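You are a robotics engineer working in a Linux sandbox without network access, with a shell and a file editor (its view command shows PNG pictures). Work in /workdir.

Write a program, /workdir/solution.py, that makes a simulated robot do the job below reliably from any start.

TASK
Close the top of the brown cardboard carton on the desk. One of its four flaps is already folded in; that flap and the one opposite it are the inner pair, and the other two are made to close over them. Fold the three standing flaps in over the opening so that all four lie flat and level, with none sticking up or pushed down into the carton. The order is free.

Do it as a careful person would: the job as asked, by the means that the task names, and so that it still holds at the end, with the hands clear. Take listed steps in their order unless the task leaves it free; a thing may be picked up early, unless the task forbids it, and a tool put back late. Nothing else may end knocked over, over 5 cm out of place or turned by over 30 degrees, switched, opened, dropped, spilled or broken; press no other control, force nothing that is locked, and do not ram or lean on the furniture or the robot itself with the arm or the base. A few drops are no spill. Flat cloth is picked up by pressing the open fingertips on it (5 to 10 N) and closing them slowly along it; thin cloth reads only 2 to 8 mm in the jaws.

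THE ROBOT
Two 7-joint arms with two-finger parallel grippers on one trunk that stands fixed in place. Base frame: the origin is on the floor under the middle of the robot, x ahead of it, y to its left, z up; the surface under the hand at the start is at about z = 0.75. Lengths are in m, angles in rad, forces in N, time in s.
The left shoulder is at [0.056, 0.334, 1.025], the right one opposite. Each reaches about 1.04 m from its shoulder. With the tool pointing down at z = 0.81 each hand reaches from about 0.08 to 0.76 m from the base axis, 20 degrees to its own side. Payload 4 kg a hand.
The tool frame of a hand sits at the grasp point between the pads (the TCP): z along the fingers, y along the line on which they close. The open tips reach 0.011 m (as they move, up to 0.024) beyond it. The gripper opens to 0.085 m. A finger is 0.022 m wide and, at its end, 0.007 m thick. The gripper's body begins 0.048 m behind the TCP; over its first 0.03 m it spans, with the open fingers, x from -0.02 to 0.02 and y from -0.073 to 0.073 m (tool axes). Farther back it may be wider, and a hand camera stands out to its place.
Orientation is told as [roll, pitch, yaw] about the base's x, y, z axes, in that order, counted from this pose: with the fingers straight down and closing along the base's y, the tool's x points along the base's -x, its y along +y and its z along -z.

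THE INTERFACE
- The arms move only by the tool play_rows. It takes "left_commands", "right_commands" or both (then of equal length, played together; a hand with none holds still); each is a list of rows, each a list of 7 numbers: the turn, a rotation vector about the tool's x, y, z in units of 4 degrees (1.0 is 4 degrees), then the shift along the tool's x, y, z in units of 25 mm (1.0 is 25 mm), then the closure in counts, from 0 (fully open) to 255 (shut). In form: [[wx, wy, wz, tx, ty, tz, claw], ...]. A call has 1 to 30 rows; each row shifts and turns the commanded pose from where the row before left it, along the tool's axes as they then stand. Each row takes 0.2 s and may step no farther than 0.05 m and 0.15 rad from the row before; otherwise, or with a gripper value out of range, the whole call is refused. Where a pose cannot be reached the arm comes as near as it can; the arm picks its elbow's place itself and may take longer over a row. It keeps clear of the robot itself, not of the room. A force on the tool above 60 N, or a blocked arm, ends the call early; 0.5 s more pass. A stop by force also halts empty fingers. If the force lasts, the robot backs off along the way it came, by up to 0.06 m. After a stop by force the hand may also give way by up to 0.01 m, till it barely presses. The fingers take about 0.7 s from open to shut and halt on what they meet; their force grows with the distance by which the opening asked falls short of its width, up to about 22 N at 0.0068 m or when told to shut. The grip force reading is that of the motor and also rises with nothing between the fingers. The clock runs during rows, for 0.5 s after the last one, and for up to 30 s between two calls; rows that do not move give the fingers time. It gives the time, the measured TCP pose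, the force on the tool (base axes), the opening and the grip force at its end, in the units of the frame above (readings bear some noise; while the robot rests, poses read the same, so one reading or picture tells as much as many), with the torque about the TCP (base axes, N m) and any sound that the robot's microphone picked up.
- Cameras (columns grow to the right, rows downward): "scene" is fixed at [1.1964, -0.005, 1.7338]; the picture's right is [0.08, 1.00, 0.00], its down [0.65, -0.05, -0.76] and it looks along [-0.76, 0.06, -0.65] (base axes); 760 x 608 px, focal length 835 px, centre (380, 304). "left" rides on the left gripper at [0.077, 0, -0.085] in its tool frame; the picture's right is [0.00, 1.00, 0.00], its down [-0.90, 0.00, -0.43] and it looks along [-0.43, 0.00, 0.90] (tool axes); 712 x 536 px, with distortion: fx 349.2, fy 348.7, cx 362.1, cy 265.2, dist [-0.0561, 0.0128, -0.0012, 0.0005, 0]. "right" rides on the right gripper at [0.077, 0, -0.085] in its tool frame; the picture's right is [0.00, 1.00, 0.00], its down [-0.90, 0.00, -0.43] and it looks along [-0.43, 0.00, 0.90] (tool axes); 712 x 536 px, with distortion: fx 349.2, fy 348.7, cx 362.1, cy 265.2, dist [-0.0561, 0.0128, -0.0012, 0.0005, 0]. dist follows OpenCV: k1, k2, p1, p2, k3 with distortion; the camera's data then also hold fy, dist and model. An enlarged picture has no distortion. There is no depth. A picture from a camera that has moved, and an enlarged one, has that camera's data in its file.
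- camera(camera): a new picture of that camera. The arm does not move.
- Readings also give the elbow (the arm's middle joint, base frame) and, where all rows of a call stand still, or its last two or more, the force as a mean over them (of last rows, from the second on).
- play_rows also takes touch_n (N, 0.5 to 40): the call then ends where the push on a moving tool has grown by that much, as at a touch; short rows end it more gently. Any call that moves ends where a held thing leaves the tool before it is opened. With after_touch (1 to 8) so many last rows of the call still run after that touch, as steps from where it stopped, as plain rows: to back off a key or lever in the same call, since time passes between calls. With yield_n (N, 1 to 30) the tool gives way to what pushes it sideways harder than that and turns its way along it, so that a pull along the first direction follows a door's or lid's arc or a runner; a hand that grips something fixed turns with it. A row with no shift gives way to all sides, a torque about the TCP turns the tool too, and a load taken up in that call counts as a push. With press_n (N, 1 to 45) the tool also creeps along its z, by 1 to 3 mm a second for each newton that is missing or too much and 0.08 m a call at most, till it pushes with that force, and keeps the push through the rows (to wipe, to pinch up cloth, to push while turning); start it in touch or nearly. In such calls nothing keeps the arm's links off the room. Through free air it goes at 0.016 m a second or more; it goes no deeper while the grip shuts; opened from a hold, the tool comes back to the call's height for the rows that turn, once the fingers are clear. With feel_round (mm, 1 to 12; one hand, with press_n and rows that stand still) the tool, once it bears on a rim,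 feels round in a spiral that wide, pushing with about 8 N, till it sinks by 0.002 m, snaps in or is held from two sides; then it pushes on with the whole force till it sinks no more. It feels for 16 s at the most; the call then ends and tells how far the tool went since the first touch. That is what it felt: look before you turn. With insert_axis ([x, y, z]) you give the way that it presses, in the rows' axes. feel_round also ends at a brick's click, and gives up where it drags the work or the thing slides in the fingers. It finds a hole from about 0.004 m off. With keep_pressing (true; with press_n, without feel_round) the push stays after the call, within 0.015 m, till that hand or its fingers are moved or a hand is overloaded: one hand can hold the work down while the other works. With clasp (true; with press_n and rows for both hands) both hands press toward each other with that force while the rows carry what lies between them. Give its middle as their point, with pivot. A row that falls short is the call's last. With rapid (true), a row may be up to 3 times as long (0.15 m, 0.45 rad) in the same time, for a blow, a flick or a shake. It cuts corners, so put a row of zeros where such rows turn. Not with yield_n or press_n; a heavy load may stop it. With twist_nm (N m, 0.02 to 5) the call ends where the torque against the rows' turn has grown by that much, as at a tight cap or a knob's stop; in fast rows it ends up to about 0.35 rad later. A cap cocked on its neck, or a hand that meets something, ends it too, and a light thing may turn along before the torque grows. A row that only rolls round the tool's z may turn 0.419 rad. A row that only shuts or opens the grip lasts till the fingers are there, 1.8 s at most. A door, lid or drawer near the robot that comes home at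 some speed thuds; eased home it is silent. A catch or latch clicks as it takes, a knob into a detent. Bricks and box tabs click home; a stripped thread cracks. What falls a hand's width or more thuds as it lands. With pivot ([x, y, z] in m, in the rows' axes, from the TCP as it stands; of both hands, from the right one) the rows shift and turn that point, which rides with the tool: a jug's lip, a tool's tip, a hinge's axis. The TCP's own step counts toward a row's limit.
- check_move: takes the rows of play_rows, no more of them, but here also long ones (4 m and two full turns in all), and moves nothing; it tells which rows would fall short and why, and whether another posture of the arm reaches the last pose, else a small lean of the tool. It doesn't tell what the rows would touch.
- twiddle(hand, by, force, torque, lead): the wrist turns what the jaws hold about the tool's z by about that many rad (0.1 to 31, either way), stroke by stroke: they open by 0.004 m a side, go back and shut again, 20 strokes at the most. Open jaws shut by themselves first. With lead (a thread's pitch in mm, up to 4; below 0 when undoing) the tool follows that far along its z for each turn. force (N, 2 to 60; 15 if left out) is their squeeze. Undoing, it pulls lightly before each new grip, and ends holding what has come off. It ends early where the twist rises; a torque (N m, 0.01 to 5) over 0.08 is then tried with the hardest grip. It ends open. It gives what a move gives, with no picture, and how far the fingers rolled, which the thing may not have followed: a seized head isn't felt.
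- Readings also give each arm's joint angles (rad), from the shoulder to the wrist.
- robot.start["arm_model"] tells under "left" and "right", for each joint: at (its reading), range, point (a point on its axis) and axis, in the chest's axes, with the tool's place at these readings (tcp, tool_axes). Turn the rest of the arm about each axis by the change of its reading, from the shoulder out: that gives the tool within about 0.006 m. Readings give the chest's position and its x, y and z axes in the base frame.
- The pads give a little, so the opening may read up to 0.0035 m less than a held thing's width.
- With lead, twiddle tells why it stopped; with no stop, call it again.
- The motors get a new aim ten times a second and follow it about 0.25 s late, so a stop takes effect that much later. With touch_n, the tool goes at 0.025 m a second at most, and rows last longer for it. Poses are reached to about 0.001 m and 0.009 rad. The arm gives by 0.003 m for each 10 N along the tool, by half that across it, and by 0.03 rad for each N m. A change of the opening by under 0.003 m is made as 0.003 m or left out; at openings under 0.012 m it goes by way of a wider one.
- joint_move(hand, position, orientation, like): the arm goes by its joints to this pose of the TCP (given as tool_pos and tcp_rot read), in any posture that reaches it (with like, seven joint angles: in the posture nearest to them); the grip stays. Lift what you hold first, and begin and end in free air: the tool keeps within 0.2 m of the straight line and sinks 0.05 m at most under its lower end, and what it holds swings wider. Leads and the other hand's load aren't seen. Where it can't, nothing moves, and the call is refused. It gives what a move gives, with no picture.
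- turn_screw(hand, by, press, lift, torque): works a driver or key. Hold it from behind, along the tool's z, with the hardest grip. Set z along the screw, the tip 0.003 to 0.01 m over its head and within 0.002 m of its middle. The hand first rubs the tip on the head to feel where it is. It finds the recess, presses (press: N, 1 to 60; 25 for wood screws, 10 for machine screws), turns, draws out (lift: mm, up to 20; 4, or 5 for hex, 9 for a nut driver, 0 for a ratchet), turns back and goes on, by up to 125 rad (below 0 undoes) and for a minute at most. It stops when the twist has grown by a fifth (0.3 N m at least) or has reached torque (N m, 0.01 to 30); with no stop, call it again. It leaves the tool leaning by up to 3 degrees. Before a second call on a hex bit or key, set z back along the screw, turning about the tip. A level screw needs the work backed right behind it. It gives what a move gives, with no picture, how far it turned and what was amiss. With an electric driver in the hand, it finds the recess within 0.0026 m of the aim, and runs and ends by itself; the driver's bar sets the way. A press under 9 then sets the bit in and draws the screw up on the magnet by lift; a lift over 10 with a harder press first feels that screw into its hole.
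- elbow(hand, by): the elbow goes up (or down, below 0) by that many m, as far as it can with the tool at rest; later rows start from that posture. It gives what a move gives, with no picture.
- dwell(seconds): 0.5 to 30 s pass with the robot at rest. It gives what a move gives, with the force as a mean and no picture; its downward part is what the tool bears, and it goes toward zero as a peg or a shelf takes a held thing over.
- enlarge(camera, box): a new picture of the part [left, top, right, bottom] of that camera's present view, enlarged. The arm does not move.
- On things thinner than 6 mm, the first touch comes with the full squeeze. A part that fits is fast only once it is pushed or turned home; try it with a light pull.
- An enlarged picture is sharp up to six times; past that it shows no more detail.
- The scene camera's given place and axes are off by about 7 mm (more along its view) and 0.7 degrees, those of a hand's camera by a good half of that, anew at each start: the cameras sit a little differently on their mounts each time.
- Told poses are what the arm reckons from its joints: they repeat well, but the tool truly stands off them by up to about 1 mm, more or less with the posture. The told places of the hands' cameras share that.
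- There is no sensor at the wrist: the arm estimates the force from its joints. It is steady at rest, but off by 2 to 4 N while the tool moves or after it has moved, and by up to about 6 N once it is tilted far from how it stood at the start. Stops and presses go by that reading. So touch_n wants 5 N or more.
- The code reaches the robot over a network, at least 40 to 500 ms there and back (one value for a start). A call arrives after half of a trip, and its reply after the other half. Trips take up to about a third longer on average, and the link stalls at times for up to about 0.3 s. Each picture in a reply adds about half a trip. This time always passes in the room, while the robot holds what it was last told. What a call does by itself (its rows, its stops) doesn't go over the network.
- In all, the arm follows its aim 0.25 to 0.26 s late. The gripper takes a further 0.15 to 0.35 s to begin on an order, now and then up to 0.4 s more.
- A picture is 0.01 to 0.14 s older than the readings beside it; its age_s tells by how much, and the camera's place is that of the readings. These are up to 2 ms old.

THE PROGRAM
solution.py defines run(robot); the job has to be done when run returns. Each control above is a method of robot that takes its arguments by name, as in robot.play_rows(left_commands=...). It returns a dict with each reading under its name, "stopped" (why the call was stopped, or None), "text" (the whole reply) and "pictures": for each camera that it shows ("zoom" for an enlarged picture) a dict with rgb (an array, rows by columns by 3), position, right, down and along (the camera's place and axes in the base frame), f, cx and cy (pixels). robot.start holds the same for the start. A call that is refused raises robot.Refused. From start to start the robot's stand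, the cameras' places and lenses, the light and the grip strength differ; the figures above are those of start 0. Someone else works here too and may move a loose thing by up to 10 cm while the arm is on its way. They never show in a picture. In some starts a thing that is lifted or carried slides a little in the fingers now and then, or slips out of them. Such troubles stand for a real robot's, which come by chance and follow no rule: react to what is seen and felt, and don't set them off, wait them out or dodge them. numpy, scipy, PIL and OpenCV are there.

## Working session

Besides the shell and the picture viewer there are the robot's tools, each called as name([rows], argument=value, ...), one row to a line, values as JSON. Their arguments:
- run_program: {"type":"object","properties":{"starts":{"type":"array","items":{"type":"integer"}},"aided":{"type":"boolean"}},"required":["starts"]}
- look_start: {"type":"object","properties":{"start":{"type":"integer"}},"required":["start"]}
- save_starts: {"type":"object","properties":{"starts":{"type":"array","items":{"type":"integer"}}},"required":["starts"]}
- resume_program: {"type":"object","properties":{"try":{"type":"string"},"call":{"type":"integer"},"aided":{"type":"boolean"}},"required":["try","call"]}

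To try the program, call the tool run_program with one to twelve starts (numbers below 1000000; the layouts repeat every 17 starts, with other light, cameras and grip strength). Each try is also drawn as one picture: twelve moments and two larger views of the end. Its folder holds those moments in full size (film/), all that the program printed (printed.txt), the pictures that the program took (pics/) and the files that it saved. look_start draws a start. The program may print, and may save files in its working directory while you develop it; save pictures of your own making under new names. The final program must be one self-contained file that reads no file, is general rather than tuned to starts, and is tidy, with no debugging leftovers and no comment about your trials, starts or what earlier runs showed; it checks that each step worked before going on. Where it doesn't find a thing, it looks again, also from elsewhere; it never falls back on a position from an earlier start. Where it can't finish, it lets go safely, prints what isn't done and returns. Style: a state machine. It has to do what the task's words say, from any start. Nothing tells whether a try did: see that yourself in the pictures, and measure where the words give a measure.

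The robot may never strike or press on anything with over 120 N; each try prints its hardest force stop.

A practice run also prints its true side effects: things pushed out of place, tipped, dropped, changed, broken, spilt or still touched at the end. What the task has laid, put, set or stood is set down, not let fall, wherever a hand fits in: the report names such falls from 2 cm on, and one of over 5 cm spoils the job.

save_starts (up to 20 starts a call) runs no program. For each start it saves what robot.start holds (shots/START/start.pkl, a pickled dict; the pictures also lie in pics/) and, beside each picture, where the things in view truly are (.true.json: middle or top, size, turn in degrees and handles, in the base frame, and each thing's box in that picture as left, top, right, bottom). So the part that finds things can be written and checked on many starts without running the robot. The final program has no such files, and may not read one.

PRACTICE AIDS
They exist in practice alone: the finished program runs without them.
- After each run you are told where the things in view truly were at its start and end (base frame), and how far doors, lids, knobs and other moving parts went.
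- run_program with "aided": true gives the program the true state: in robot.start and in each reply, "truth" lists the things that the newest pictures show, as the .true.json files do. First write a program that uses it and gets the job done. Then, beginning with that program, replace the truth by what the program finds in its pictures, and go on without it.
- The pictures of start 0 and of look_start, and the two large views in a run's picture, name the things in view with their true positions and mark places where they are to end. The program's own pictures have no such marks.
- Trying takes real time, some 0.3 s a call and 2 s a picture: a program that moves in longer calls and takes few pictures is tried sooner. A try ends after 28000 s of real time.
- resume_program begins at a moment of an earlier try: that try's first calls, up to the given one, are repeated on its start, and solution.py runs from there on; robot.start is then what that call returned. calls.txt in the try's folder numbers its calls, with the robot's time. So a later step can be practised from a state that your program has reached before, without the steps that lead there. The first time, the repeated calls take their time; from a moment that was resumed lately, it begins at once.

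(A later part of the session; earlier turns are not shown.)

run_program(starts=[2,3,4,5,6,7,8,9,10,11,12,13], aided=true)

```text
start 2: the program ran to its end; ended at 87 s after 55 calls; force stops 0; side effects: none; picture: runs/004_start2/film.png
truly, at the start (base frame, m): carton far flap middle [0.345, 0.0, 0.952], turned to 10.0 degrees (shut -90.0, open 72.0); carton wall flap middle [0.5, 0.146, 0.966], turned to 3.0 degrees (shut -90.0, open 3.0); carton room flap middle [0.5, -0.152, 0.953], turned to 10.0 degrees (shut -90.0, open 128.0); carton near flap middle [0.575, 0.0, 0.885], turned to -90.0 degrees (shut -90.0, open 104.0); open carton middle [0.5, 0.0, 0.82], turned 90.0 degrees; wet wipes pack middle [0.793, -0.255, 0.926]; place card middle [0.3, -0.39, 0.751], turned -85.0 degrees
truly, at the end (base frame, m): carton far flap middle [0.425, 0.0, 0.885], turned to -90.0 degrees (shut -90.0, open 72.0); carton wall flap middle [0.5, 0.065, 0.89], turned to -90.0 degrees (shut -90.0, open 3.0); carton room flap middle [0.5, -0.077, 0.89], turned to -90.0 degrees (shut -90.0, open 128.0)
truly, parts that move: carton far flap turns from -90 (shut) to 72 (open) degrees: 10 at the start, -90 to 10 on the way, -90 at the end; carton wall flap turns from -90 (shut) to 3 (open) degrees: 3 at the start, -90 to 3 on the way, -90 at the end; carton room flap turns from -90 (shut) to 128 (open) degrees: 10 at the start, -90 to 10 on the way, -90 at the end; carton near flap turns from -90 (shut) to 104 (open) degrees: -90 at the start, -90 to -90 on the way, -90 at the end; back leaf of the table 9 card turns from 0 (shut) to 180 (open) degrees: -0 at the start, -0 to -0 on the way, -0 at the end
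snap v0 [0.5, 0.142, 0.89] [-1.0, 0.0, 0.0] [10.0, 10.0, 3.0, -90.0]
snap hover_far [0.5, 0.142, 0.89] [-1.0, 0.0, 0.0] [10.0, 10.0, 3.0, -90.0]
snap part_far [0.5, 0.142, 0.89] [-1.0, 0.0, 0.0] [-68.3, 10.0, 3.0, -90.0]
stopped stopped in row 8 (right hand): the force on the tool changed by as much as was asked; the commanded pose now lies on the row's line, as far along as the tool got
touch t=27.3 pos=[0.4539, 0.0003, 0.9107] rot=[0.002, -0.002, 0.002] F=[-0.9, -1.0, 2.1] | far=-90.0 wall=3.0 room=10.0 near=-90.0 c=[0.5, 0.0, 0.82] yaw=90.0 tilt=0 pics=[]
snap after_far [0.5, 0.142, 0.89] [-1.0, 0.0, 0.0] [-90.0, 10.0, 3.0, -90.0]
snap hover_room [0.5, 0.142, 0.89] [-1.0, 0.0, 0.0] [-90.0, 10.0, 3.0, -90.0]
snap part_room [0.5, 0.142, 0.89] [-1.0, 0.0, 0.0] [-90.0, -70.1, 3.0, -90.0]
stopped stopped in row 7 (right hand): the force on the tool changed by as much as was asked; the commanded pose now lies on the row's line, as far along as the tool got
touch t=55.4 pos=[0.5, -0.0481, 0.9156] rot=[0.002, -0.002, 0.002] F=[-1.2, -1.3, 1.6] | far=-90.0 wall=3.0 room=-90.0 near=-90.0 c=[0.5, 0.0, 0.82] yaw=90.0 tilt=0 pics=[]
snap after_room [0.5, 0.142, 0.89] [-1.0, 0.0, 0.0] [-90.0, -90.0, 3.0, -90.0]
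snap hover_wall [0.5, 0.142, 0.89] [-1.0, 0.0, 0.0] [-90.0, -90.0, 3.0, -90.0]
snap part_wall [0.5, 0.142, 0.89] [-1.0, 0.0, 0.0] [-90.0, -90.0, -16.5, -90.0]
stopped stopped in row 7 (left hand): the force on the tool changed by as much as was asked; the commanded pose now lies on the row's line, as far along as the tool got
touch t=81.7 pos=[0.5005, 0.0256, 0.9156] rot=[0.0, 0.0, 0.003] F=[-0.8, 3.7, 4.0] | far=-90.0 wall=-90.0 room=-90.0 near=-90.0 c=[0.5, 0.0, 0.82] yaw=90.0 tilt=0 pics=[]
snap after_wall [0.5, 0.142, 0.89] [-1.0, 0.0, 0.0] [-90.0, -90.0, -90.0, -90.0]

start 3: the program ran to its end; ended at 85 s after 55 calls; force stops 0; side effects: none; picture: runs/004_start3/film.png
truly, at the start (base frame, m): carton far flap middle [0.395, 0.05, 0.952], turned to 10.0 degrees (shut -90.0, open 72.0); carton wall flap middle [0.55, 0.196, 0.966], turned to 3.0 degrees (shut -90.0, open 3.0); carton room flap middle [0.55, -0.102, 0.953], turned to 10.0 degrees (shut -90.0, open 128.0); carton near flap middle [0.625, 0.05, 0.885], turned to -90.0 degrees (shut -90.0, open 104.0); open carton middle [0.55, 0.05, 0.82], turned 90.0 degrees
truly, at the end (base frame, m): carton far flap middle [0.475, 0.05, 0.885], turned to -90.0 degrees (shut -90.0, open 72.0); carton wall flap middle [0.55, 0.115, 0.89], turned to -90.0 degrees (shut -90.0, open 3.0); carton room flap middle [0.55, -0.027, 0.89], turned to -90.0 degrees (shut -90.0, open 128.0)
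truly, parts that move: carton far flap turns from -90 (shut) to 72 (open) degrees: 10 at the start, -90 to 10 on the way, -90 at the end; carton wall flap turns from -90 (shut) to 3 (open) degrees: 3 at the start, -90 to 3 on the way, -90 at the end; carton room flap turns from -90 (shut) to 128 (open) degrees: 10 at the start, -90 to 10 on the way, -90 at the end; carton near flap turns from -90 (shut) to 104 (open) degrees: -90 at the start, -90 to -90 on the way, -90 at the end; back leaf of the table 9 card turns from 0 (shut) to 180 (open) degrees: -0 at the start, -0 to -0 on the way, -0 at the end
snap v0 [0.55, 0.192, 0.89] [-1.0, 0.0, 0.0] [10.0, 10.0, 3.0, -90.0]
snap hover_far [0.55, 0.192, 0.89] [-1.0, 0.0, 0.0] [10.0, 10.0, 3.0, -90.0]
snap part_far [0.55, 0.192, 0.89] [-1.0, 0.0, 0.0] [-16.3, 10.0, 3.0, -90.0]
stopped stopped in row 8 (right hand): the force on the tool changed by as much as was asked; the commanded pose now lies on the row's line, as far along as the tool got
touch t=25.5 pos=[0.5032, 0.0506, 0.9107] rot=[-0.002, -0.005, 0.007] F=[0.1, -2.0, 1.6] | far=-90.0 wall=3.0 room=10.0 near=-90.0 c=[0.55, 0.05, 0.82] yaw=90.0 tilt=0 pics=[]
snap after_far [0.55, 0.192, 0.89] [-1.0, 0.0, 0.0] [-90.0, 10.0, 3.0, -90.0]
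snap hover_room [0.55, 0.192, 0.89] [-1.0, 0.0, 0.0] [-90.0, 10.0, 3.0, -90.0]
snap part_room [0.55, 0.192, 0.89] [-1.0, 0.0, 0.0] [-90.0, -63.3, 3.0, -90.0]
stopped stopped in row 7 (right hand): the force on the tool changed by as much as was asked; the commanded pose now lies on the row's line, as far along as the tool got
touch t=52.8 pos=[0.5499, 0.0027, 0.9155] rot=[0.0, 0.005, 0.002] F=[0.0, -2.4, 0.6] | far=-90.0 wall=3.0 room=-90.0 near=-90.0 c=[0.55, 0.05, 0.82] yaw=90.0 tilt=0 pics=[]
snap after_room [0.55, 0.192, 0.89] [-1.0, 0.0, 0.0] [-90.0, -90.0, 3.0, -90.0]
snap hover_wall [0.55, 0.192, 0.89] [-1.0, 0.0, 0.0] [-90.0, -90.0, 3.0, -90.0]
snap part_wall [0.55, 0.192, 0.89] [-1.0, 0.0, 0.0] [-90.0, -90.0, -37.7, -90.0]
stopped stopped in row 8 (left hand): the force on the tool changed by as much as was asked; the commanded pose now lies on the row's line, as far along as the tool got
touch t=79.5 pos=[0.5495, 0.0752, 0.9157] rot=[0.002, 0.002, 0.0] F=[0.5, 0.8, 0.4] | far=-90.0 wall=-90.0 room=-90.0 near=-90.0 c=[0.55, 0.05, 0.82] yaw=90.0 tilt=0 pics=[]
snap after_wall [0.55, 0.192, 0.89] [-1.0, 0.0, 0.0] [-90.0, -90.0, -90.0, -90.0]

start 4: the program ran to its end; ended at 105 s after 55 calls; force stops 0; side effects: none; picture: runs/004_start4/film.png
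truly, at the start (base frame, m): carton far flap middle [0.395, 0.0, 0.952], turned to 10.0 degrees (shut -90.0, open 72.0); carton wall flap middle [0.55, 0.146, 0.966], turned to 3.0 degrees (shut -90.0, open 3.0); carton room flap middle [0.55, -0.152, 0.953], turned to 10.0 degrees (shut -90.0, open 128.0); carton near flap middle [0.625, 0.0, 0.885], turned to -90.0 degrees (shut -90.0, open 104.0); open carton middle [0.55, 0.0, 0.82], turned 90.0 degrees; place card middle [0.35, -0.39, 0.751], turned -85.0 degrees
truly, at the end (base frame, m): carton far flap middle [0.475, 0.0, 0.885], turned to -90.0 degrees (shut -90.0, open 72.0); carton wall flap middle [0.55, 0.065, 0.89], turned to -90.0 degrees (shut -90.0, open 3.0); carton room flap middle [0.55, -0.077, 0.89], turned to -90.0 degrees (shut -90.0, open 128.0)
truly, parts that move: carton far flap turns from -90 (shut) to 72 (open) degrees: 10 at the start, -90 to 10 on the way, -90 at the end; carton wall flap turns from -90 (shut) to 3 (open) degrees: 3 at the start, -90 to 3 on the way, -90 at the end; carton room flap turns from -90 (shut) to 128 (open) degrees: 10 at the start, -90 to 10 on the way, -90 at the end; carton near flap turns from -90 (shut) to 104 (open) degrees: -90 at the start, -90 to -90 on the way, -90 at the end
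snap v0 [0.55, 0.142, 0.89] [-1.0, 0.0, 0.0] [10.0, 10.0, 3.0, -90.0]
snap hover_far [0.55, 0.142, 0.89] [-1.0, 0.0, 0.0] [10.0, 10.0, 3.0, -90.0]
snap part_far [0.55, 0.142, 0.89] [-1.0, 0.0, 0.0] [-20.3, 10.0, 3.0, -90.0]
stopped stopped in row 7 (right hand): the force on the tool changed by as much as was asked; the commanded pose now lies on the row's line, as far along as the tool got
touch t=31.6 pos=[0.5039, -0.0, 0.9106] rot=[0.0, 0.002, -0.002] F=[-1.4, -0.1, 1.8] | far=-90.0 wall=3.0 room=10.0 near=-90.0 c=[0.55, 0.0, 0.82] yaw=90.0 tilt=0 pics=[]
snap after_far [0.55, 0.142, 0.89] [-1.0, 0.0, 0.0] [-90.0, 10.0, 3.0, -90.0]
snap hover_room [0.55, 0.142, 0.89] [-1.0, 0.0, 0.0] [-90.0, 10.0, 3.0, -90.0]
snap part_room [0.55, 0.142, 0.89] [-1.0, 0.0, 0.0] [-90.0, -79.4, 3.0, -90.0]
stopped stopped in row 7 (right hand): the force on the tool changed by as much as was asked; the commanded pose now lies on the row's line, as far along as the tool got
touch t=65.1 pos=[0.5494, -0.0484, 0.9156] rot=[0.002, 0.003, 0.003] F=[-0.7, 0.6, 1.5] | far=-90.0 wall=3.0 room=-90.0 near=-90.0 c=[0.55, 0.0, 0.82] yaw=90.0 tilt=0 pics=[]
snap after_room [0.55, 0.142, 0.89] [-1.0, 0.0, 0.0] [-90.0, -90.0, 3.0, -90.0]
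snap hover_wall [0.55, 0.142, 0.89] [-1.0, 0.0, 0.0] [-90.0, -90.0, 3.0, -90.0]
snap part_wall [0.55, 0.142, 0.89] [-1.0, 0.0, 0.0] [-90.0, -90.0, -65.7, -90.0]
stopped stopped in row 8 (left hand): the force on the tool changed by as much as was asked; the commanded pose now lies on the row's line, as far along as the tool got
touch t=98.4 pos=[0.5504, 0.0253, 0.9157] rot=[0.0, -0.002, -0.003] F=[-0.9, 0.6, 0.7] | far=-90.0 wall=-90.0 room=-90.0 near=-90.0 c=[0.55, 0.0, 0.82] yaw=90.0 tilt=0 pics=[]
snap after_wall [0.55, 0.142, 0.89] [-1.0, 0.0, 0.0] [-90.0, -90.0, -90.0, -90.0]

start 5: the program ran to its end; ended at 76 s after 55 calls; force stops 0; side effects: none; picture: runs/004_start5/film.png
truly, at the start (base frame, m): carton far flap middle [0.345, 0.0, 0.952], turned to 10.0 degrees (shut -90.0, open 72.0); carton wall flap middle [0.5, 0.146, 0.966], turned to 3.0 degrees (shut -90.0, open 3.0); carton room flap middle [0.5, -0.152, 0.953], turned to 10.0 degrees (shut -90.0, open 128.0); carton near flap middle [0.575, 0.0, 0.885], turned to -90.0 degrees (shut -90.0, open 104.0); open carton middle [0.5, 0.0, 0.82], turned 90.0 degrees
truly, at the end (base frame, m): carton far flap middle [0.425, 0.0, 0.885], turned to -90.0 degrees (shut -90.0, open 72.0); carton wall flap middle [0.5, 0.065, 0.89], turned to -90.0 degrees (shut -90.0, open 3.0); carton room flap middle [0.5, -0.077, 0.89], turned to -90.0 degrees (shut -90.0, open 128.0)
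truly, parts that move: carton far flap turns from -90 (shut) to 72 (open) degrees: 10 at the start, -90 to 10 on the way, -90 at the end; carton wall flap turns from -90 (shut) to 3 (open) degrees: 3 at the start, -90 to 3 on the way, -90 at the end; carton room flap turns from -90 (shut) to 128 (open) degrees: 10 at the start, -90 to 10 on the way, -90 at the end; carton near flap turns from -90 (shut) to 104 (open) degrees: -90 at the start, -90 to -90 on the way, -90 at the end
snap v0 [0.5, 0.142, 0.89] [-1.0, 0.0, 0.0] [10.0, 10.0, 3.0, -90.0]
snap hover_far [0.5, 0.142, 0.89] [-1.0, 0.0, 0.0] [10.0, 10.0, 3.0, -90.0]
snap part_far [0.5, 0.142, 0.89] [-1.0, 0.0, 0.0] [-70.2, 10.0, 3.0, -90.0]
stopped stopped in row 7 (right hand): the force on the tool changed by as much as was asked; the commanded pose now lies on the row's line, as far along as the tool got
touch t=22.9 pos=[0.4529, -0.0, 0.9101] rot=[-0.002, -0.002, -0.003] F=[0.4, 2.5, 0.1] | far=-90.0 wall=3.0 room=10.0 near=-90.0 c=[0.5, 0.0, 0.82] yaw=90.0 tilt=0 pics=[]
snap after_far [0.5, 0.142, 0.89] [-1.0, 0.0, 0.0] [-90.0, 10.0, 3.0, -90.0]
snap hover_room [0.5, 0.142, 0.89] [-1.0, 0.0, 0.0] [-90.0, 10.0, 3.0, -90.0]
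snap part_room [0.5, 0.142, 0.89] [-1.0, 0.0, 0.0] [-90.0, -48.2, 3.0, -90.0]
stopped stopped in row 7 (right hand): the force on the tool changed by as much as was asked; the commanded pose now lies on the row's line, as far along as the tool got
touch t=46.8 pos=[0.5004, -0.0485, 0.9149] rot=[0.0, 0.0, 0.0] F=[-0.4, 0.6, 0.8] | far=-90.0 wall=3.0 room=-90.0 near=-90.0 c=[0.5, 0.0, 0.82] yaw=90.0 tilt=0 pics=[]
snap after_room [0.5, 0.142, 0.89] [-1.0, 0.0, 0.0] [-90.0, -90.0, 3.0, -90.0]
snap hover_wall [0.5, 0.142, 0.89] [-1.0, 0.0, 0.0] [-90.0, -90.0, 3.0, -90.0]
snap part_wall [0.5, 0.142, 0.89] [-1.0, 0.0, 0.0] [-90.0, -90.0, -77.6, -90.0]
stopped stopped in row 8 (left hand): the force on the tool changed by as much as was asked; the commanded pose now lies on the row's line, as far along as the tool got
touch t=71.3 pos=[0.4996, 0.0258, 0.9157] rot=[0.002, 0.002, 0.006] F=[-1.5, -0.9, -0.7] | far=-90.0 wall=-90.0 room=-90.0 near=-90.0 c=[0.5, 0.0, 0.82] yaw=90.0 tilt=0 pics=[]
snap after_wall [0.5, 0.142, 0.89] [-1.0, 0.0, 0.0] [-90.0, -90.0, -90.0, -90.0]

start 6: the program ran to its end; ended at 76 s after 55 calls; force stops 0; side effects: none; picture: runs/004_start6/film.png
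truly, at the start (base frame, m): carton far flap middle [0.395, 0.05, 0.952], turned to 10.0 degrees (shut -90.0, open 72.0); carton wall flap middle [0.55, 0.196, 0.966], turned to 3.0 degrees (shut -90.0, open 3.0); carton room flap middle [0.55, -0.103, 0.953], turned to 10.0 degrees (shut -90.0, open 128.0); carton near flap middle [0.625, 0.05, 0.885], turned to -90.0 degrees (shut -90.0, open 104.0); open carton middle [0.55, 0.05, 0.82], turned 90.0 degrees; place card middle [0.35, -0.34, 0.751], turned -85.0 degrees
truly, at the end (base frame, m): carton far flap middle [0.475, 0.05, 0.885], turned to -90.0 degrees (shut -90.0, open 72.0); carton wall flap middle [0.55, 0.115, 0.89], turned to -90.0 degrees (shut -90.0, open 3.0); carton room flap middle [0.55, -0.027, 0.89], turned to -90.0 degrees (shut -90.0, open 128.0)
truly, parts that move: carton far flap turns from -90 (shut) to 72 (open) degrees: 10 at the start, -90 to 10 on the way, -90 at the end; carton wall flap turns from -90 (shut) to 3 (open) degrees: 3 at the start, -90 to 3 on the way, -90 at the end; carton room flap turns from -90 (shut) to 128 (open) degrees: 10 at the start, -90 to 10 on the way, -90 at the end; carton near flap turns from -90 (shut) to 104 (open) degrees: -90 at the start, -90 to -90 on the way, -90 at the end
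snap v0 [0.55, 0.191, 0.89] [-1.0, 0.0, 0.0] [10.0, 10.0, 3.0, -90.0]
snap hover_far [0.55, 0.191, 0.89] [-1.0, 0.0, 0.0] [10.0, 10.0, 3.0, -90.0]
snap part_far [0.55, 0.192, 0.89] [-1.0, 0.0, 0.0] [-39.0, 10.0, 3.0, -90.0]
stopped stopped in row 8 (right hand): the force on the tool changed by as much as was asked; the commanded pose now lies on the row's line, as far along as the tool got
touch t=23.1 pos=[0.5039, 0.0502, 0.9102] rot=[-0.003, 0.002, 0.0] F=[-0.7, 0.7, 0.5] | far=-90.0 wall=3.0 room=10.0 near=-90.0 c=[0.55, 0.05, 0.82] yaw=90.0 tilt=0 pics=[]
snap after_far [0.55, 0.192, 0.89] [-1.0, 0.0, 0.0] [-90.0, 10.0, 3.0, -90.0]
snap hover_room [0.55, 0.192, 0.89] [-1.0, 0.0, 0.0] [-90.0, 10.0, 3.0, -90.0]
snap part_room [0.55, 0.192, 0.89] [-1.0, 0.0, 0.0] [-90.0, -60.3, 3.0, -90.0]
stopped stopped in row 7 (right hand): the force on the tool changed by as much as was asked; the commanded pose now lies on the row's line, as far along as the tool got
touch t=47.6 pos=[0.5499, 0.0018, 0.9152] rot=[-0.003, 0.0, -0.002] F=[-1.4, -2.1, -0.8] | far=-90.0 wall=3.0 room=-90.0 near=-90.0 c=[0.55, 0.05, 0.82] yaw=90.0 tilt=0 pics=[]
snap after_room [0.55, 0.192, 0.89] [-1.0, 0.0, 0.0] [-90.0, -90.0, 3.0, -90.0]
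snap hover_wall [0.55, 0.192, 0.89] [-1.0, 0.0, 0.0] [-90.0, -90.0, 3.0, -90.0]
snap part_wall [0.55, 0.192, 0.89] [-1.0, 0.0, 0.0] [-90.0, -90.0, -31.0, -90.0]
stopped stopped in row 9 (left hand): the force on the tool changed by as much as was asked; the commanded pose now lies on the row's line, as far along as the tool got
touch t=71.1 pos=[0.5501, 0.0751, 0.9157] rot=[-0.002, 0.002, 0.003] F=[0.1, -0.5, 0.8] | far=-90.0 wall=-90.0 room=-90.0 near=-90.0 c=[0.55, 0.05, 0.82] yaw=90.0 tilt=0 pics=[]
snap after_wall [0.55, 0.192, 0.89] [-1.0, 0.0, 0.0] [-90.0, -90.0, -90.0, -90.0]

start 7: the program ran to its end; ended at 76 s after 55 calls; force stops 0; side effects: none; picture: runs/004_start7/film.png
truly, at the start (base frame, m): carton far flap middle [0.395, 0.0, 0.952], turned to 10.0 degrees (shut -90.0, open 72.0); carton wall flap middle [0.55, 0.146, 0.966], turned to 3.0 degrees (shut -90.0, open 3.0); carton room flap middle [0.55, -0.152, 0.953], turned to 10.0 degrees (shut -90.0, open 128.0); carton near flap middle [0.625, 0.0, 0.885], turned to -90.0 degrees (shut -90.0, open 104.0); open carton middle [0.55, 0.0, 0.82], turned 90.0 degrees
truly, at the end (base frame, m): carton far flap middle [0.475, 0.0, 0.885], turned to -90.0 degrees (shut -90.0, open 72.0); carton wall flap middle [0.55, 0.065, 0.89], turned to -90.0 degrees (shut -90.0, open 3.0); carton room flap middle [0.55, -0.077, 0.89], turned to -90.0 degrees (shut -90.0, open 128.0)
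truly, parts that move: carton far flap turns from -90 (shut) to 72 (open) degrees: 10 at the start, -90 to 10 on the way, -90 at the end; carton wall flap turns from -90 (shut) to 3 (open) degrees: 3 at the start, -90 to 3 on the way, -90 at the end; carton room flap turns from -90 (shut) to 128 (open) degrees: 10 at the start, -90 to 10 on the way, -90 at the end; carton near flap turns from -90 (shut) to 104 (open) degrees: -90 at the start, -90 to -90 on the way, -90 at the end
snap v0 [0.55, 0.142, 0.89] [-1.0, 0.0, 0.0] [10.0, 10.0, 3.0, -90.0]
snap hover_far [0.55, 0.142, 0.89] [-1.0, 0.0, 0.0] [10.0, 10.0, 3.0, -90.0]
snap part_far [0.55, 0.142, 0.89] [-1.0, 0.0, 0.0] [-27.3, 10.0, 3.0, -90.0]
stopped stopped in row 8 (right hand): the force on the tool changed by as much as was asked; the commanded pose now lies on the row's line, as far along as the tool got
touch t=23.2 pos=[0.5034, 0.0001, 0.9103] rot=[0.003, -0.002, 0.002] F=[-0.6, -0.7, 0.9] | far=-90.0 wall=3.0 room=10.0 near=-90.0 c=[0.55, 0.0, 0.82] yaw=90.0 tilt=0 pics=[]
snap after_far [0.55, 0.142, 0.89] [-1.0, 0.0, 0.0] [-90.0, 10.0, 3.0, -90.0]
snap hover_room [0.55, 0.142, 0.89] [-1.0, 0.0, 0.0] [-90.0, 10.0, 3.0, -90.0]
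snap part_room [0.55, 0.142, 0.89] [-1.0, 0.0, 0.0] [-90.0, -65.4, 3.0, -90.0]
stopped stopped in row 7 (right hand): the force on the tool changed by as much as was asked; the commanded pose now lies on the row's line, as far along as the tool got
touch t=47.8 pos=[0.55, -0.048, 0.9152] rot=[-0.003, -0.004, -0.002] F=[-1.8, -1.6, 1.1] | far=-90.0 wall=3.0 room=-90.0 near=-90.0 c=[0.55, 0.0, 0.82] yaw=90.0 tilt=0 pics=[]
snap after_room [0.55, 0.142, 0.89] [-1.0, 0.0, 0.0] [-90.0, -90.0, 3.0, -90.0]
snap hover_wall [0.55, 0.142, 0.89] [-1.0, 0.0, 0.0] [-90.0, -90.0, 3.0, -90.0]
snap part_wall [0.55, 0.142, 0.89] [-1.0, 0.0, 0.0] [-90.0, -90.0, -39.9, -90.0]
stopped stopped in row 8 (left hand): the force on the tool changed by as much as was asked; the commanded pose now lies on the row's line, as far along as the tool got
touch t=72.0 pos=[0.5507, 0.0242, 0.9156] rot=[0.002, 0.0, -0.001] F=[-1.1, -1.3, 2.3] | far=-90.0 wall=-90.0 room=-90.0 near=-90.0 c=[0.55, 0.0, 0.82] yaw=90.0 tilt=0 pics=[]
snap after_wall [0.55, 0.142, 0.89] [-1.0, 0.0, 0.0] [-90.0, -90.0, -90.0, -90.0]

start 8: the program ran to its end; ended at 85 s after 55 calls; force stops 0; side effects: none; picture: runs/004_start8/film.png
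truly, at the start (base frame, m): carton far flap middle [0.345, 0.0, 0.952], turned to 10.0 degrees (shut -90.0, open 72.0); carton wall flap middle [0.5, 0.146, 0.966], turned to 3.0 degrees (shut -90.0, open 3.0); carton room flap middle [0.5, -0.152, 0.953], turned to 10.0 degrees (shut -90.0, open 128.0); carton near flap middle [0.575, 0.0, 0.885], turned to -90.0 degrees (shut -90.0, open 104.0); open carton middle [0.5, 0.0, 0.82], turned 90.0 degrees; wet wipes pack middle [0.793, -0.255, 0.926]
truly, at the end (base frame, m): carton far flap middle [0.425, 0.0, 0.885], turned to -90.0 degrees (shut -90.0, open 72.0); carton wall flap middle [0.5, 0.065, 0.89], turned to -90.0 degrees (shut -90.0, open 3.0); carton room flap middle [0.5, -0.077, 0.89], turned to -90.0 degrees (shut -90.0, open 128.0)
truly, parts that move: carton far flap turns from -90 (shut) to 72 (open) degrees: 10 at the start, -90 to 10 on the way, -90 at the end; carton wall flap turns from -90 (shut) to 3 (open) degrees: 3 at the start, -90 to 3 on the way, -90 at the end; carton room flap turns from -90 (shut) to 128 (open) degrees: 10 at the start, -90 to 10 on the way, -90 at the end; carton near flap turns from -90 (shut) to 104 (open) degrees: -90 at the start, -90 to -90 on the way, -90 at the end
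snap v0 [0.5, 0.142, 0.89] [-1.0, 0.0, 0.0] [10.0, 10.0, 3.0, -90.0]
snap hover_far [0.5, 0.142, 0.89] [-1.0, 0.0, 0.0] [10.0, 10.0, 3.0, -90.0]
snap part_far [0.5, 0.142, 0.89] [-1.0, 0.0, 0.0] [-44.1, 10.0, 3.0, -90.0]
stopped stopped in row 8 (right hand): the force on the tool changed by as much as was asked; the commanded pose now lies on the row's line, as far along as the tool got
touch t=25.9 pos=[0.4538, -0.0001, 0.9107] rot=[0.005, -0.003, 0.0] F=[-1.0, 1.2, 3.2] | far=-90.0 wall=3.0 room=10.0 near=-90.0 c=[0.5, 0.0, 0.82] yaw=90.0 tilt=0 pics=[]
snap after_far [0.5, 0.142, 0.89] [-1.0, 0.0, 0.0] [-90.0, 10.0, 3.0, -90.0]
snap hover_room [0.5, 0.142, 0.89] [-1.0, 0.0, 0.0] [-90.0, 10.0, 3.0, -90.0]
snap part_room [0.5, 0.142, 0.89] [-1.0, 0.0, 0.0] [-90.0, -52.0, 3.0, -90.0]
stopped stopped in row 7 (right hand): the force on the tool changed by as much as was asked; the commanded pose now lies on the row's line, as far along as the tool got
touch t=52.5 pos=[0.5003, -0.0485, 0.9158] rot=[-0.002, 0.0, -0.004] F=[-1.0, 2.4, 1.5] | far=-90.0 wall=3.0 room=-90.0 near=-90.0 c=[0.5, 0.0, 0.82] yaw=90.0 tilt=0 pics=[]
snap after_room [0.5, 0.142, 0.89] [-1.0, 0.0, 0.0] [-90.0, -90.0, 3.0, -90.0]
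snap hover_wall [0.5, 0.142, 0.89] [-1.0, 0.0, 0.0] [-90.0, -90.0, 3.0, -90.0]
snap part_wall [0.5, 0.142, 0.89] [-1.0, 0.0, 0.0] [-90.0, -90.0, -78.6, -90.0]
stopped stopped in row 8 (left hand): the force on the tool changed by as much as was asked; the commanded pose now lies on the row's line, as far along as the tool got
touch t=80.1 pos=[0.5003, 0.0254, 0.9158] rot=[0.007, -0.002, -0.003] F=[0.7, -0.2, 1.6] | far=-90.0 wall=-90.0 room=-90.0 near=-90.0 c=[0.5, 0.0, 0.82] yaw=90.0 tilt=0 pics=[]
snap after_wall [0.5, 0.142, 0.89] [-1.0, 0.0, 0.0] [-90.0, -90.0, -90.0, -90.0]

start 9: the program ran to its end; ended at 92 s after 55 calls; force stops 0; side effects: none; picture: runs/004_start9/film.png
truly, at the start (base frame, m): carton far flap middle [0.395, 0.05, 0.952], turned to 10.0 degrees (shut -90.0, open 72.0); carton wall flap middle [0.55, 0.196, 0.966], turned to 3.0 degrees (shut -90.0, open 3.0); carton room flap middle [0.55, -0.103, 0.953], turned to 10.0 degrees (shut -90.0, open 128.0); carton near flap middle [0.625, 0.05, 0.885], turned to -90.0 degrees (shut -90.0, open 104.0); open carton middle [0.55, 0.05, 0.82], turned 90.0 degrees
truly, at the end (base frame, m): carton far flap middle [0.475, 0.05, 0.885], turned to -90.0 degrees (shut -90.0, open 72.0); carton wall flap middle [0.55, 0.115, 0.89], turned to -90.0 degrees (shut -90.0, open 3.0); carton room flap middle [0.55, -0.027, 0.89], turned to -90.0 degrees (shut -90.0, open 128.0)
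truly, parts that move: carton far flap turns from -90 (shut) to 72 (open) degrees: 10 at the start, -90 to 10 on the way, -90 at the end; carton wall flap turns from -90 (shut) to 3 (open) degrees: 3 at the start, -90 to 3 on the way, -90 at the end; carton room flap turns from -90 (shut) to 128 (open) degrees: 10 at the start, -90 to 10 on the way, -90 at the end; carton near flap turns from -90 (shut) to 104 (open) degrees: -90 at the start, -90 to -90 on the way, -90 at the end; back leaf of the table 9 card turns from 0 (shut) to 180 (open) degrees: -0 at the start, -0 to -0 on the way, -0 at the end
snap v0 [0.55, 0.191, 0.89] [-1.0, 0.0, 0.0] [10.0, 10.0, 3.0, -90.0]
snap hover_far [0.55, 0.191, 0.89] [-1.0, 0.0, 0.0] [10.0, 10.0, 3.0, -90.0]
snap part_far [0.55, 0.192, 0.89] [-1.0, 0.0, 0.0] [-85.7, 10.0, 3.0, -90.0]
stopped stopped in row 8 (right hand): the force on the tool changed by as much as was asked; the commanded pose now lies on the row's line, as far along as the tool got
touch t=28.3 pos=[0.5044, 0.05, 0.9107] rot=[-0.007, -0.003, -0.007] F=[-2.8, -0.1, 4.2] | far=-90.0 wall=3.0 room=10.0 near=-90.0 c=[0.55, 0.05, 0.82] yaw=90.0 tilt=0 pics=[]
snap after_far [0.55, 0.192, 0.89] [-1.0, 0.0, 0.0] [-90.0, 10.0, 3.0, -90.0]
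snap hover_room [0.55, 0.192, 0.89] [-1.0, 0.0, 0.0] [-90.0, 10.0, 3.0, -90.0]
snap part_room [0.55, 0.192, 0.89] [-1.0, 0.0, 0.0] [-90.0, -84.2, 3.0, -90.0]
stopped stopped in row 7 (right hand): the force on the tool changed by as much as was asked; the commanded pose now lies on the row's line, as far along as the tool got
touch t=57.9 pos=[0.55, 0.0025, 0.9156] rot=[-0.003, -0.004, -0.002] F=[-2.7, -0.5, 2.7] | far=-90.0 wall=3.0 room=-90.0 near=-90.0 c=[0.55, 0.05, 0.82] yaw=90.0 tilt=0 pics=[]
snap after_room [0.55, 0.192, 0.89] [-1.0, 0.0, 0.0] [-90.0, -90.0, 3.0, -90.0]
snap hover_wall [0.55, 0.192, 0.89] [-1.0, 0.0, 0.0] [-90.0, -90.0, 3.0, -90.0]
snap part_wall [0.55, 0.192, 0.89] [-1.0, 0.0, 0.0] [-90.0, -90.0, -45.8, -90.0]
stopped stopped in row 8 (left hand): the force on the tool changed by as much as was asked; the commanded pose now lies on the row's line, as far along as the tool got
touch t=86.0 pos=[0.5503, 0.0752, 0.9155] rot=[-0.001, 0.0, 0.0] F=[-1.3, -2.4, -0.4] | far=-90.0 wall=-90.0 room=-90.0 near=-90.0 c=[0.55, 0.05, 0.82] yaw=90.0 tilt=0 pics=[]
snap after_wall [0.55, 0.192, 0.89] [-1.0, 0.0, 0.0] [-90.0, -90.0, -90.0, -90.0]

start 10: the program ran to its end; ended at 78 s after 55 calls; force stops 0; side effects: none; picture: runs/004_start10/film.png
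truly, at the start (base frame, m): carton far flap middle [0.395, 0.0, 0.952], turned to 10.0 degrees (shut -90.0, open 72.0); carton wall flap middle [0.55, 0.146, 0.966], turned to 3.0 degrees (shut -90.0, open 3.0); carton room flap middle [0.55, -0.153, 0.953], turned to 10.0 degrees (shut -90.0, open 128.0); carton near flap middle [0.625, 0.0, 0.885], turned to -90.0 degrees (shut -90.0, open 104.0); open carton middle [0.55, 0.0, 0.82], turned 90.0 degrees
truly, at the end (base frame, m): carton far flap middle [0.475, 0.0, 0.885], turned to -90.0 degrees (shut -90.0, open 72.0); carton wall flap middle [0.55, 0.065, 0.89], turned to -90.0 degrees (shut -90.0, open 3.0); carton room flap middle [0.55, -0.077, 0.89], turned to -90.0 degrees (shut -90.0, open 128.0)
truly, parts that move: carton far flap turns from -90 (shut) to 72 (open) degrees: 10 at the start, -90 to 10 on the way, -90 at the end; carton wall flap turns from -90 (shut) to 3 (open) degrees: 3 at the start, -90 to 3 on the way, -90 at the end; carton room flap turns from -90 (shut) to 128 (open) degrees: 10 at the start, -90 to 10 on the way, -90 at the end; carton near flap turns from -90 (shut) to 104 (open) degrees: -90 at the start, -90 to -90 on the way, -90 at the end
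snap v0 [0.55, 0.141, 0.89] [-1.0, 0.0, 0.0] [10.0, 10.0, 3.0, -90.0]
snap hover_far [0.55, 0.141, 0.89] [-1.0, 0.0, 0.0] [10.0, 10.0, 3.0, -90.0]
snap part_far [0.55, 0.141, 0.89] [-1.0, 0.0, 0.0] [-46.7, 10.0, 3.0, -90.0]
stopped stopped in row 8 (right hand): the force on the tool changed by as much as was asked; the commanded pose now lies on the row's line, as far along as the tool got
touch t=24.0 pos=[0.5031, -0.0003, 0.9108] rot=[0.003, 0.005, -0.004] F=[1.6, -1.4, -0.1] | far=-90.0 wall=3.0 room=10.0 near=-90.0 c=[0.55, 0.0, 0.82] yaw=90.0 tilt=0 pics=[]
snap after_far [0.55, 0.142, 0.89] [-1.0, 0.0, 0.0] [-90.0, 10.0, 3.0, -90.0]
snap hover_room [0.55, 0.142, 0.89] [-1.0, 0.0, 0.0] [-90.0, 10.0, 3.0, -90.0]
snap part_room [0.55, 0.142, 0.89] [-1.0, 0.0, 0.0] [-90.0, -16.9, 3.0, -90.0]
stopped stopped in row 7 (right hand): the force on the tool changed by as much as was asked; the commanded pose now lies on the row's line, as far along as the tool got
touch t=49.6 pos=[0.5501, -0.0481, 0.9158] rot=[0.0, 0.002, 0.0] F=[1.1, -0.9, 0.6] | far=-90.0 wall=3.0 room=-90.0 near=-90.0 c=[0.55, 0.0, 0.82] yaw=90.0 tilt=0 pics=[]
snap after_room [0.55, 0.142, 0.89] [-1.0, 0.0, 0.0] [-90.0, -90.0, 3.0, -90.0]
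snap hover_wall [0.55, 0.142, 0.89] [-1.0, 0.0, 0.0] [-90.0, -90.0, 3.0, -90.0]
snap part_wall [0.55, 0.142, 0.89] [-1.0, 0.0, 0.0] [-90.0, -90.0, -15.8, -90.0]
stopped stopped in row 8 (left hand): the force on the tool changed by as much as was asked; the commanded pose now lies on the row's line, as far along as the tool got
touch t=73.5 pos=[0.5498, 0.0249, 0.9154] rot=[0.0, -0.002, 0.004] F=[-0.9, 0.3, 1.6] | far=-90.0 wall=-90.0 room=-90.0 near=-90.0 c=[0.55, 0.0, 0.82] yaw=90.0 tilt=0 pics=[]
snap after_wall [0.55, 0.142, 0.89] [-1.0, 0.0, 0.0] [-90.0, -90.0, -90.0, -90.0]

start 11: the program ran to its end; ended at 87 s after 55 calls; force stops 0; side effects: none; picture: runs/004_start11/film.png
truly, at the start (base frame, m): carton far flap middle [0.345, 0.0, 0.952], turned to 10.0 degrees (shut -90.0, open 72.0); carton wall flap middle [0.5, 0.146, 0.966], turned to 3.0 degrees (shut -90.0, open 3.0); carton room flap middle [0.5, -0.153, 0.953], turned to 10.0 degrees (shut -90.0, open 128.0); carton near flap middle [0.575, 0.0, 0.885], turned to -90.0 degrees (shut -90.0, open 104.0); open carton middle [0.5, 0.0, 0.82], turned 90.0 degrees; wet wipes pack middle [0.793, -0.255, 0.926]
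truly, at the end (base frame, m): carton far flap middle [0.425, 0.0, 0.885], turned to -90.0 degrees (shut -90.0, open 72.0); carton wall flap middle [0.5, 0.065, 0.89], turned to -90.0 degrees (shut -90.0, open 3.0); carton room flap middle [0.5, -0.077, 0.89], turned to -90.0 degrees (shut -90.0, open 128.0)
truly, parts that move: carton far flap turns from -90 (shut) to 72 (open) degrees: 10 at the start, -90 to 10 on the way, -90 at the end; carton wall flap turns from -90 (shut) to 3 (open) degrees: 3 at the start, -90 to 3 on the way, -90 at the end; carton room flap turns from -90 (shut) to 128 (open) degrees: 10 at the start, -90 to 10 on the way, -90 at the end; carton near flap turns from -90 (shut) to 104 (open) degrees: -90 at the start, -90 to -90 on the way, -90 at the end; back leaf of the table 9 card turns from 0 (shut) to 180 (open) degrees: -0 at the start, -0 to -0 on the way, -0 at the end
snap v0 [0.5, 0.141, 0.89] [-1.0, 0.0, 0.0] [10.0, 10.0, 3.0, -90.0]
snap hover_far [0.5, 0.141, 0.89] [-1.0, 0.0, 0.0] [10.0, 10.0, 3.0, -90.0]
snap part_far [0.5, 0.141, 0.89] [-1.0, 0.0, 0.0] [-58.9, 10.0, 3.0, -90.0]
stopped stopped in row 8 (right hand): the force on the tool changed by as much as was asked; the commanded pose now lies on the row's line, as far along as the tool got
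touch t=27.1 pos=[0.4536, 0.0002, 0.9108] rot=[-0.002, 0.0, 0.001] F=[-1.1, -0.1, 0.7] | far=-90.0 wall=3.0 room=10.0 near=-90.0 c=[0.5, 0.0, 0.82] yaw=90.0 tilt=0 pics=[]
snap after_far [0.5, 0.142, 0.89] [-1.0, 0.0, 0.0] [-90.0, 10.0, 3.0, -90.0]
snap hover_room [0.5, 0.142, 0.89] [-1.0, 0.0, 0.0] [-90.0, 10.0, 3.0, -90.0]
snap part_room [0.5, 0.142, 0.89] [-1.0, 0.0, 0.0] [-90.0, -16.7, 3.0, -90.0]
stopped stopped in row 7 (right hand): the force on the tool changed by as much as was asked; the commanded pose now lies on the row's line, as far along as the tool got
touch t=54.2 pos=[0.5007, -0.048, 0.9157] rot=[-0.005, -0.002, 0.007] F=[-1.2, 0.9, 0.7] | far=-90.0 wall=3.0 room=-90.0 near=-90.0 c=[0.5, 0.0, 0.82] yaw=90.0 tilt=0 pics=[]
snap after_room [0.5, 0.142, 0.89] [-1.0, 0.0, 0.0] [-90.0, -90.0, 3.0, -90.0]
snap hover_wall [0.5, 0.142, 0.89] [-1.0, 0.0, 0.0] [-90.0, -90.0, 3.0, -90.0]
snap part_wall [0.5, 0.142, 0.89] [-1.0, 0.0, 0.0] [-90.0, -90.0, -67.4, -90.0]
stopped stopped in row 8 (left hand): the force on the tool changed by as much as was asked; the commanded pose now lies on the row's line, as far along as the tool got
touch t=82.0 pos=[0.5001, 0.026, 0.9159] rot=[-0.004, 0.002, -0.002] F=[-1.3, 1.5, 3.1] | far=-90.0 wall=-90.0 room=-90.0 near=-90.0 c=[0.5, 0.0, 0.82] yaw=90.0 tilt=0 pics=[]
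snap after_wall [0.5, 0.142, 0.89] [-1.0, 0.0, 0.0] [-90.0, -90.0, -90.0, -90.0]

start 12: the program crashed; ended at 0 s after 0 calls; force stops 0; side effects: none; picture: runs/004_start12/film.png
truly, at the start (base frame, m): carton far flap middle [0.395, 0.05, 0.952], turned to 10.0 degrees (shut -90.0, open 72.0); carton wall flap middle [0.55, 0.196, 0.966], turned to 3.0 degrees (shut -90.0, open 3.0); carton room flap middle [0.55, -0.103, 0.953], turned to 10.0 degrees (shut -90.0, open 128.0); carton near flap middle [0.625, 0.05, 0.885], turned to -90.0 degrees (shut -90.0, open 104.0)
truly, at the end (base frame, m): carton far flap middle [0.395, 0.05, 0.952], turned to 10.0 degrees (shut -90.0, open 72.0); carton wall flap middle [0.55, 0.196, 0.966], turned to 3.0 degrees (shut -90.0, open 3.0); carton room flap middle [0.55, -0.103, 0.953], turned to 10.0 degrees (shut -90.0, open 128.0); carton near flap middle [0.625, 0.05, 0.885], turned to -90.0 degrees (shut -90.0, open 104.0)
truly, parts that move: carton far flap turns from -90 (shut) to 72 (open) degrees: 10 at the start, 10 to 10 on the way, 10 at the end; carton wall flap turns from -90 (shut) to 3 (open) degrees: 3 at the start, 3 to 3 on the way, 3 at the end; carton room flap turns from -90 (shut) to 128 (open) degrees: 10 at the start, 10 to 10 on the way, 10 at the end; carton near flap turns from -90 (shut) to 104 (open) degrees: -90 at the start, -90 to -90 on the way, -90 at the end
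Traceback (most recent call last):
  File "solution.py", line 68, in run
    c = np.array(known["open carton"]["centre"])
                 ~~~~~^^^^^^^^^^^^^^^
KeyError: 'open carton'

start 13: the program ran to its end; ended at 75 s after 55 calls; force stops 0; side effects: none; picture: runs/004_start13/film.png
truly, at the start (base frame, m): carton far flap middle [0.395, 0.0, 0.952], turned to 10.0 degrees (shut -90.0, open 72.0); carton wall flap middle [0.55, 0.146, 0.966], turned to 3.0 degrees (shut -90.0, open 3.0); carton room flap middle [0.55, -0.153, 0.953], turned to 10.0 degrees (shut -90.0, open 128.0); carton near flap middle [0.625, 0.0, 0.885], turned to -90.0 degrees (shut -90.0, open 104.0); open carton middle [0.55, 0.0, 0.82], turned 90.0 degrees; place card middle [0.35, -0.39, 0.751], turned -85.0 degrees; back leaf of the table 9 card middle [0.35, -0.39, 0.75], turned to -0.0 degrees (shut 0.0, open 180.0)
truly, at the end (base frame, m): carton far flap middle [0.475, 0.0, 0.885], turned to -90.0 degrees (shut -90.0, open 72.0); carton wall flap middle [0.55, 0.065, 0.89], turned to -90.0 degrees (shut -90.0, open 3.0); carton room flap middle [0.55, -0.077, 0.89], turned to -90.0 degrees (shut -90.0, open 128.0)
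truly, parts that move: carton far flap turns from -90 (shut) to 72 (open) degrees: 10 at the start, -90 to 10 on the way, -90 at the end; carton wall flap turns from -90 (shut) to 3 (open) degrees: 3 at the start, -90 to 3 on the way, -90 at the end; carton room flap turns from -90 (shut) to 128 (open) degrees: 10 at the start, -90 to 10 on the way, -90 at the end; carton near flap turns from -90 (shut) to 104 (open) degrees: -90 at the start, -90 to -90 on the way, -90 at the end; back leaf of the table 9 card turns from 0 (shut) to 180 (open) degrees: -0 at the start, -0 to -0 on the way, -0 at the end
snap v0 [0.55, 0.141, 0.89] [-1.0, 0.0, 0.0] [10.0, 10.0, 3.0, -90.0]
snap hover_far [0.55, 0.141, 0.89] [-1.0, 0.0, 0.0] [10.0, 10.0, 3.0, -90.0]
snap part_far [0.55, 0.141, 0.89] [-1.0, 0.0, 0.0] [-62.8, 10.0, 3.0, -90.0]
stopped stopped in row 8 (right hand): the force on the tool changed by as much as was asked; the commanded pose now lies on the row's line, as far along as the tool got
touch t=23.5 pos=[0.5045, 0.0001, 0.911] rot=[0.002, -0.005, 0.0] F=[1.7, -1.3, 2.5] | far=-90.0 wall=3.0 room=10.0 near=-90.0 c=[0.55, 0.0, 0.82] yaw=90.0 tilt=0 pics=[]
snap after_far [0.55, 0.142, 0.89] [-1.0, 0.0, 0.0] [-90.0, 10.0, 3.0, -90.0]
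snap hover_room [0.55, 0.142, 0.89] [-1.0, 0.0, 0.0] [-90.0, 10.0, 3.0, -90.0]
snap part_room [0.55, 0.142, 0.89] [-1.0, 0.0, 0.0] [-90.0, -34.4, 3.0, -90.0]
stopped stopped in row 7 (right hand): the force on the tool changed by as much as was asked; the commanded pose now lies on the row's line, as far along as the tool got
touch t=47.0 pos=[0.5499, -0.0488, 0.9158] rot=[0.002, 0.0, -0.007] F=[0.7, -1.3, 1.5] | far=-90.0 wall=3.0 room=-90.0 near=-90.0 c=[0.55, 0.0, 0.82] yaw=90.0 tilt=0 pics=[]
snap after_room [0.55, 0.142, 0.89] [-1.0, 0.0, 0.0] [-90.0, -90.0, 3.0, -90.0]
snap hover_wall [0.55, 0.142, 0.89] [-1.0, 0.0, 0.0] [-90.0, -90.0, 3.0, -90.0]
snap part_wall [0.55, 0.142, 0.89] [-1.0, 0.0, 0.0] [-90.0, -90.0, -50.1, -90.0]
stopped stopped in row 8 (left hand): the force on the tool changed by as much as was asked; the commanded pose now lies on the row's line, as far along as the tool got
touch t=70.6 pos=[0.5496, 0.0254, 0.9156] rot=[0.004, 0.002, 0.0] F=[0.3, 0.6, 0.7] | far=-90.0 wall=-90.0 room=-90.0 near=-90.0 c=[0.55, 0.0, 0.82] yaw=90.0 tilt=0 pics=[]
snap after_wall [0.55, 0.142, 0.89] [-1.0, 0.0, 0.0] [-90.0, -90.0, -90.0, -90.0]
```

```bash
cd /workdir; python3 -c "
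import pickle,cv2,numpy as np
D=pickle.load(open('runs/004_start6/data.pkl','rb'))
print([d['tag'] for d in D])
a=D[0]['pics']; b=D[5]['pics']
im=np.vstack([np.hstack([a['left']['rgb'],a['right']['rgb']]),np.hstack([b['left']['rgb'],b['right']['rgb']])])
im=(255*(im/255.)**0.7).astype(np.uint8)
cv2.imwrite('my/v.png',im[:,:,::-1])
print({k:v for k,v in a['left'].items() if k!='rgb'})
for i in range(17):
    d=pickle.load(open(f'shots/{i}/start.pkl','rb'))
    for h in ('left','right'):
        p=d['pictures'][h]
        R=np.diag([-1.,1,-1]); 
        if i<6: print(i,h,p['rgb'].shape,p['f'],p.get('fy'),p['cx'],p['cy'],p.get('dist'),p.get('model'),np.round(R.T@(p['position']-d[h+'_tool_pos']),3),np.round(R.T@p['along'],2))
    p=d['pictures']['scene']; print(i,p['rgb'].shape,p.get('dist'),d['pictures']['left']['f'],d['pictures']['left'].get('model'))
"
```

```text
['v0', 'hover_far', 'part_far', 'after_far', 'hover_room', 'part_room', 'after_room', 'hover_wall', 'part_wall', 'after_wall']
{'position': array([0.3539, 0.253 , 1.3643]), 'right': array([ 0.014 ,  0.9888, -0.1486]), 'down': array([0.8457, 0.0676, 0.5294]), 'along': array([ 0.5335, -0.133 , -0.8353]), 'f': 349.2, 'cx': 362.1, 'cy': 265.2, 'fy': 348.7, 'dist': array([-0.0561,  0.0128, -0.0012,  0.0005,  0.    ]), 'model': 'radial', 'age_s': 0.014}
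0 left (536, 712, 3) 349.2 348.7 362.1 265.2 [-0.0561  0.0128 -0.0012  0.0005  0.    ] radial [ 0.077 -0.    -0.085] [-0.43  0.    0.9 ]
0 right (536, 712, 3) 349.2 348.7 362.1 265.2 [-0.0561  0.0128 -0.0012  0.0005  0.    ] radial [ 0.076 -0.    -0.085] [-0.43 -0.    0.9 ]
0 (608, 760, 3) None 349.2 radial
1 left (536, 712, 3) 349.2 348.7 362.1 265.2 [-0.0561  0.0128 -0.0012  0.0005  0.    ] radial [ 0.077  0.    -0.085] [-0.43 -0.    0.9 ]
1 right (536, 712, 3) 349.2 348.7 362.1 265.2 [-0.0561  0.0128 -0.0012  0.0005  0.    ] radial [ 0.077 -0.001 -0.084] [-0.43 -0.    0.9 ]
1 (608, 760, 3) None 349.2 radial
2 left (536, 712, 3) 349.2 348.7 362.1 265.2 [-0.0561  0.0128 -0.0012  0.0005  0.    ] radial [ 0.077 -0.    -0.085] [-0.43 -0.    0.9 ]
2 right (536, 712, 3) 349.2 348.7 362.1 265.2 [-0.0561  0.0128 -0.0012  0.0005  0.    ] radial [ 0.077  0.    -0.085] [-0.43 -0.    0.9 ]
2 (608, 760, 3) None 349.2 radial
3 left (536, 712, 3) 349.2 348.7 362.1 265.2 [-0.0561  0.0128 -0.0012  0.0005  0.    ] radial [ 0.077 -0.    -0.085] [-0.43  0.    0.9 ]
3 right (536, 712, 3) 349.2 348.7 362.1 265.2 [-0.0561  0.0128 -0.0012  0.0005  0.    ] radial [ 0.078  0.    -0.085] [-0.43 -0.    0.9 ]
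3 (608, 760, 3) None 349.2 radial
4 left (536, 712, 3) 349.2 348.7 362.1 265.2 [-0.0561  0.0128 -0.0012  0.0005  0.    ] radial [ 0.077  0.    -0.085] [-0.43  0.    0.9 ]
4 right (536, 712, 3) 349.2 348.7 362.1 265.2 [-0.0561  0.0128 -0.0012  0.0005  0.    ] radial [ 0.077  0.001 -0.085] [-0.43  0.    0.9 ]
4 (608, 760, 3) None 349.2 radial
5 left (536, 712, 3) 349.2 348.7 362.1 265.2 [-0.0561  0.0128 -0.0012  0.0005  0.    ] radial [ 0.077  0.    -0.085] [-0.43 -0.    0.9 ]
5 right (536, 712, 3) 349.2 348.7 362.1 265.2 [-0.0561  0.0128 -0.0012  0.0005  0.    ] radial [ 0.076  0.    -0.085] [-0.43 -0.    0.9 ]
5 (608, 760, 3) None 349.2 radial
6 (608, 760, 3) None 349.2 radial
7 (608, 760, 3) None 349.2 radial
8 (608, 760, 3) None 349.2 radial
9 (608, 760, 3) None 349.2 radial
10 (608, 760, 3) None 349.2 radial
11 (608, 760, 3) None 349.2 radial
12 (608, 760, 3) None 349.2 radial
13 (608, 760, 3) None 349.2 radial
14 (608, 760, 3) None 349.2 radial
15 (608, 760, 3) None 349.2 radial
16 (608, 760, 3) None 349.2 radial
```

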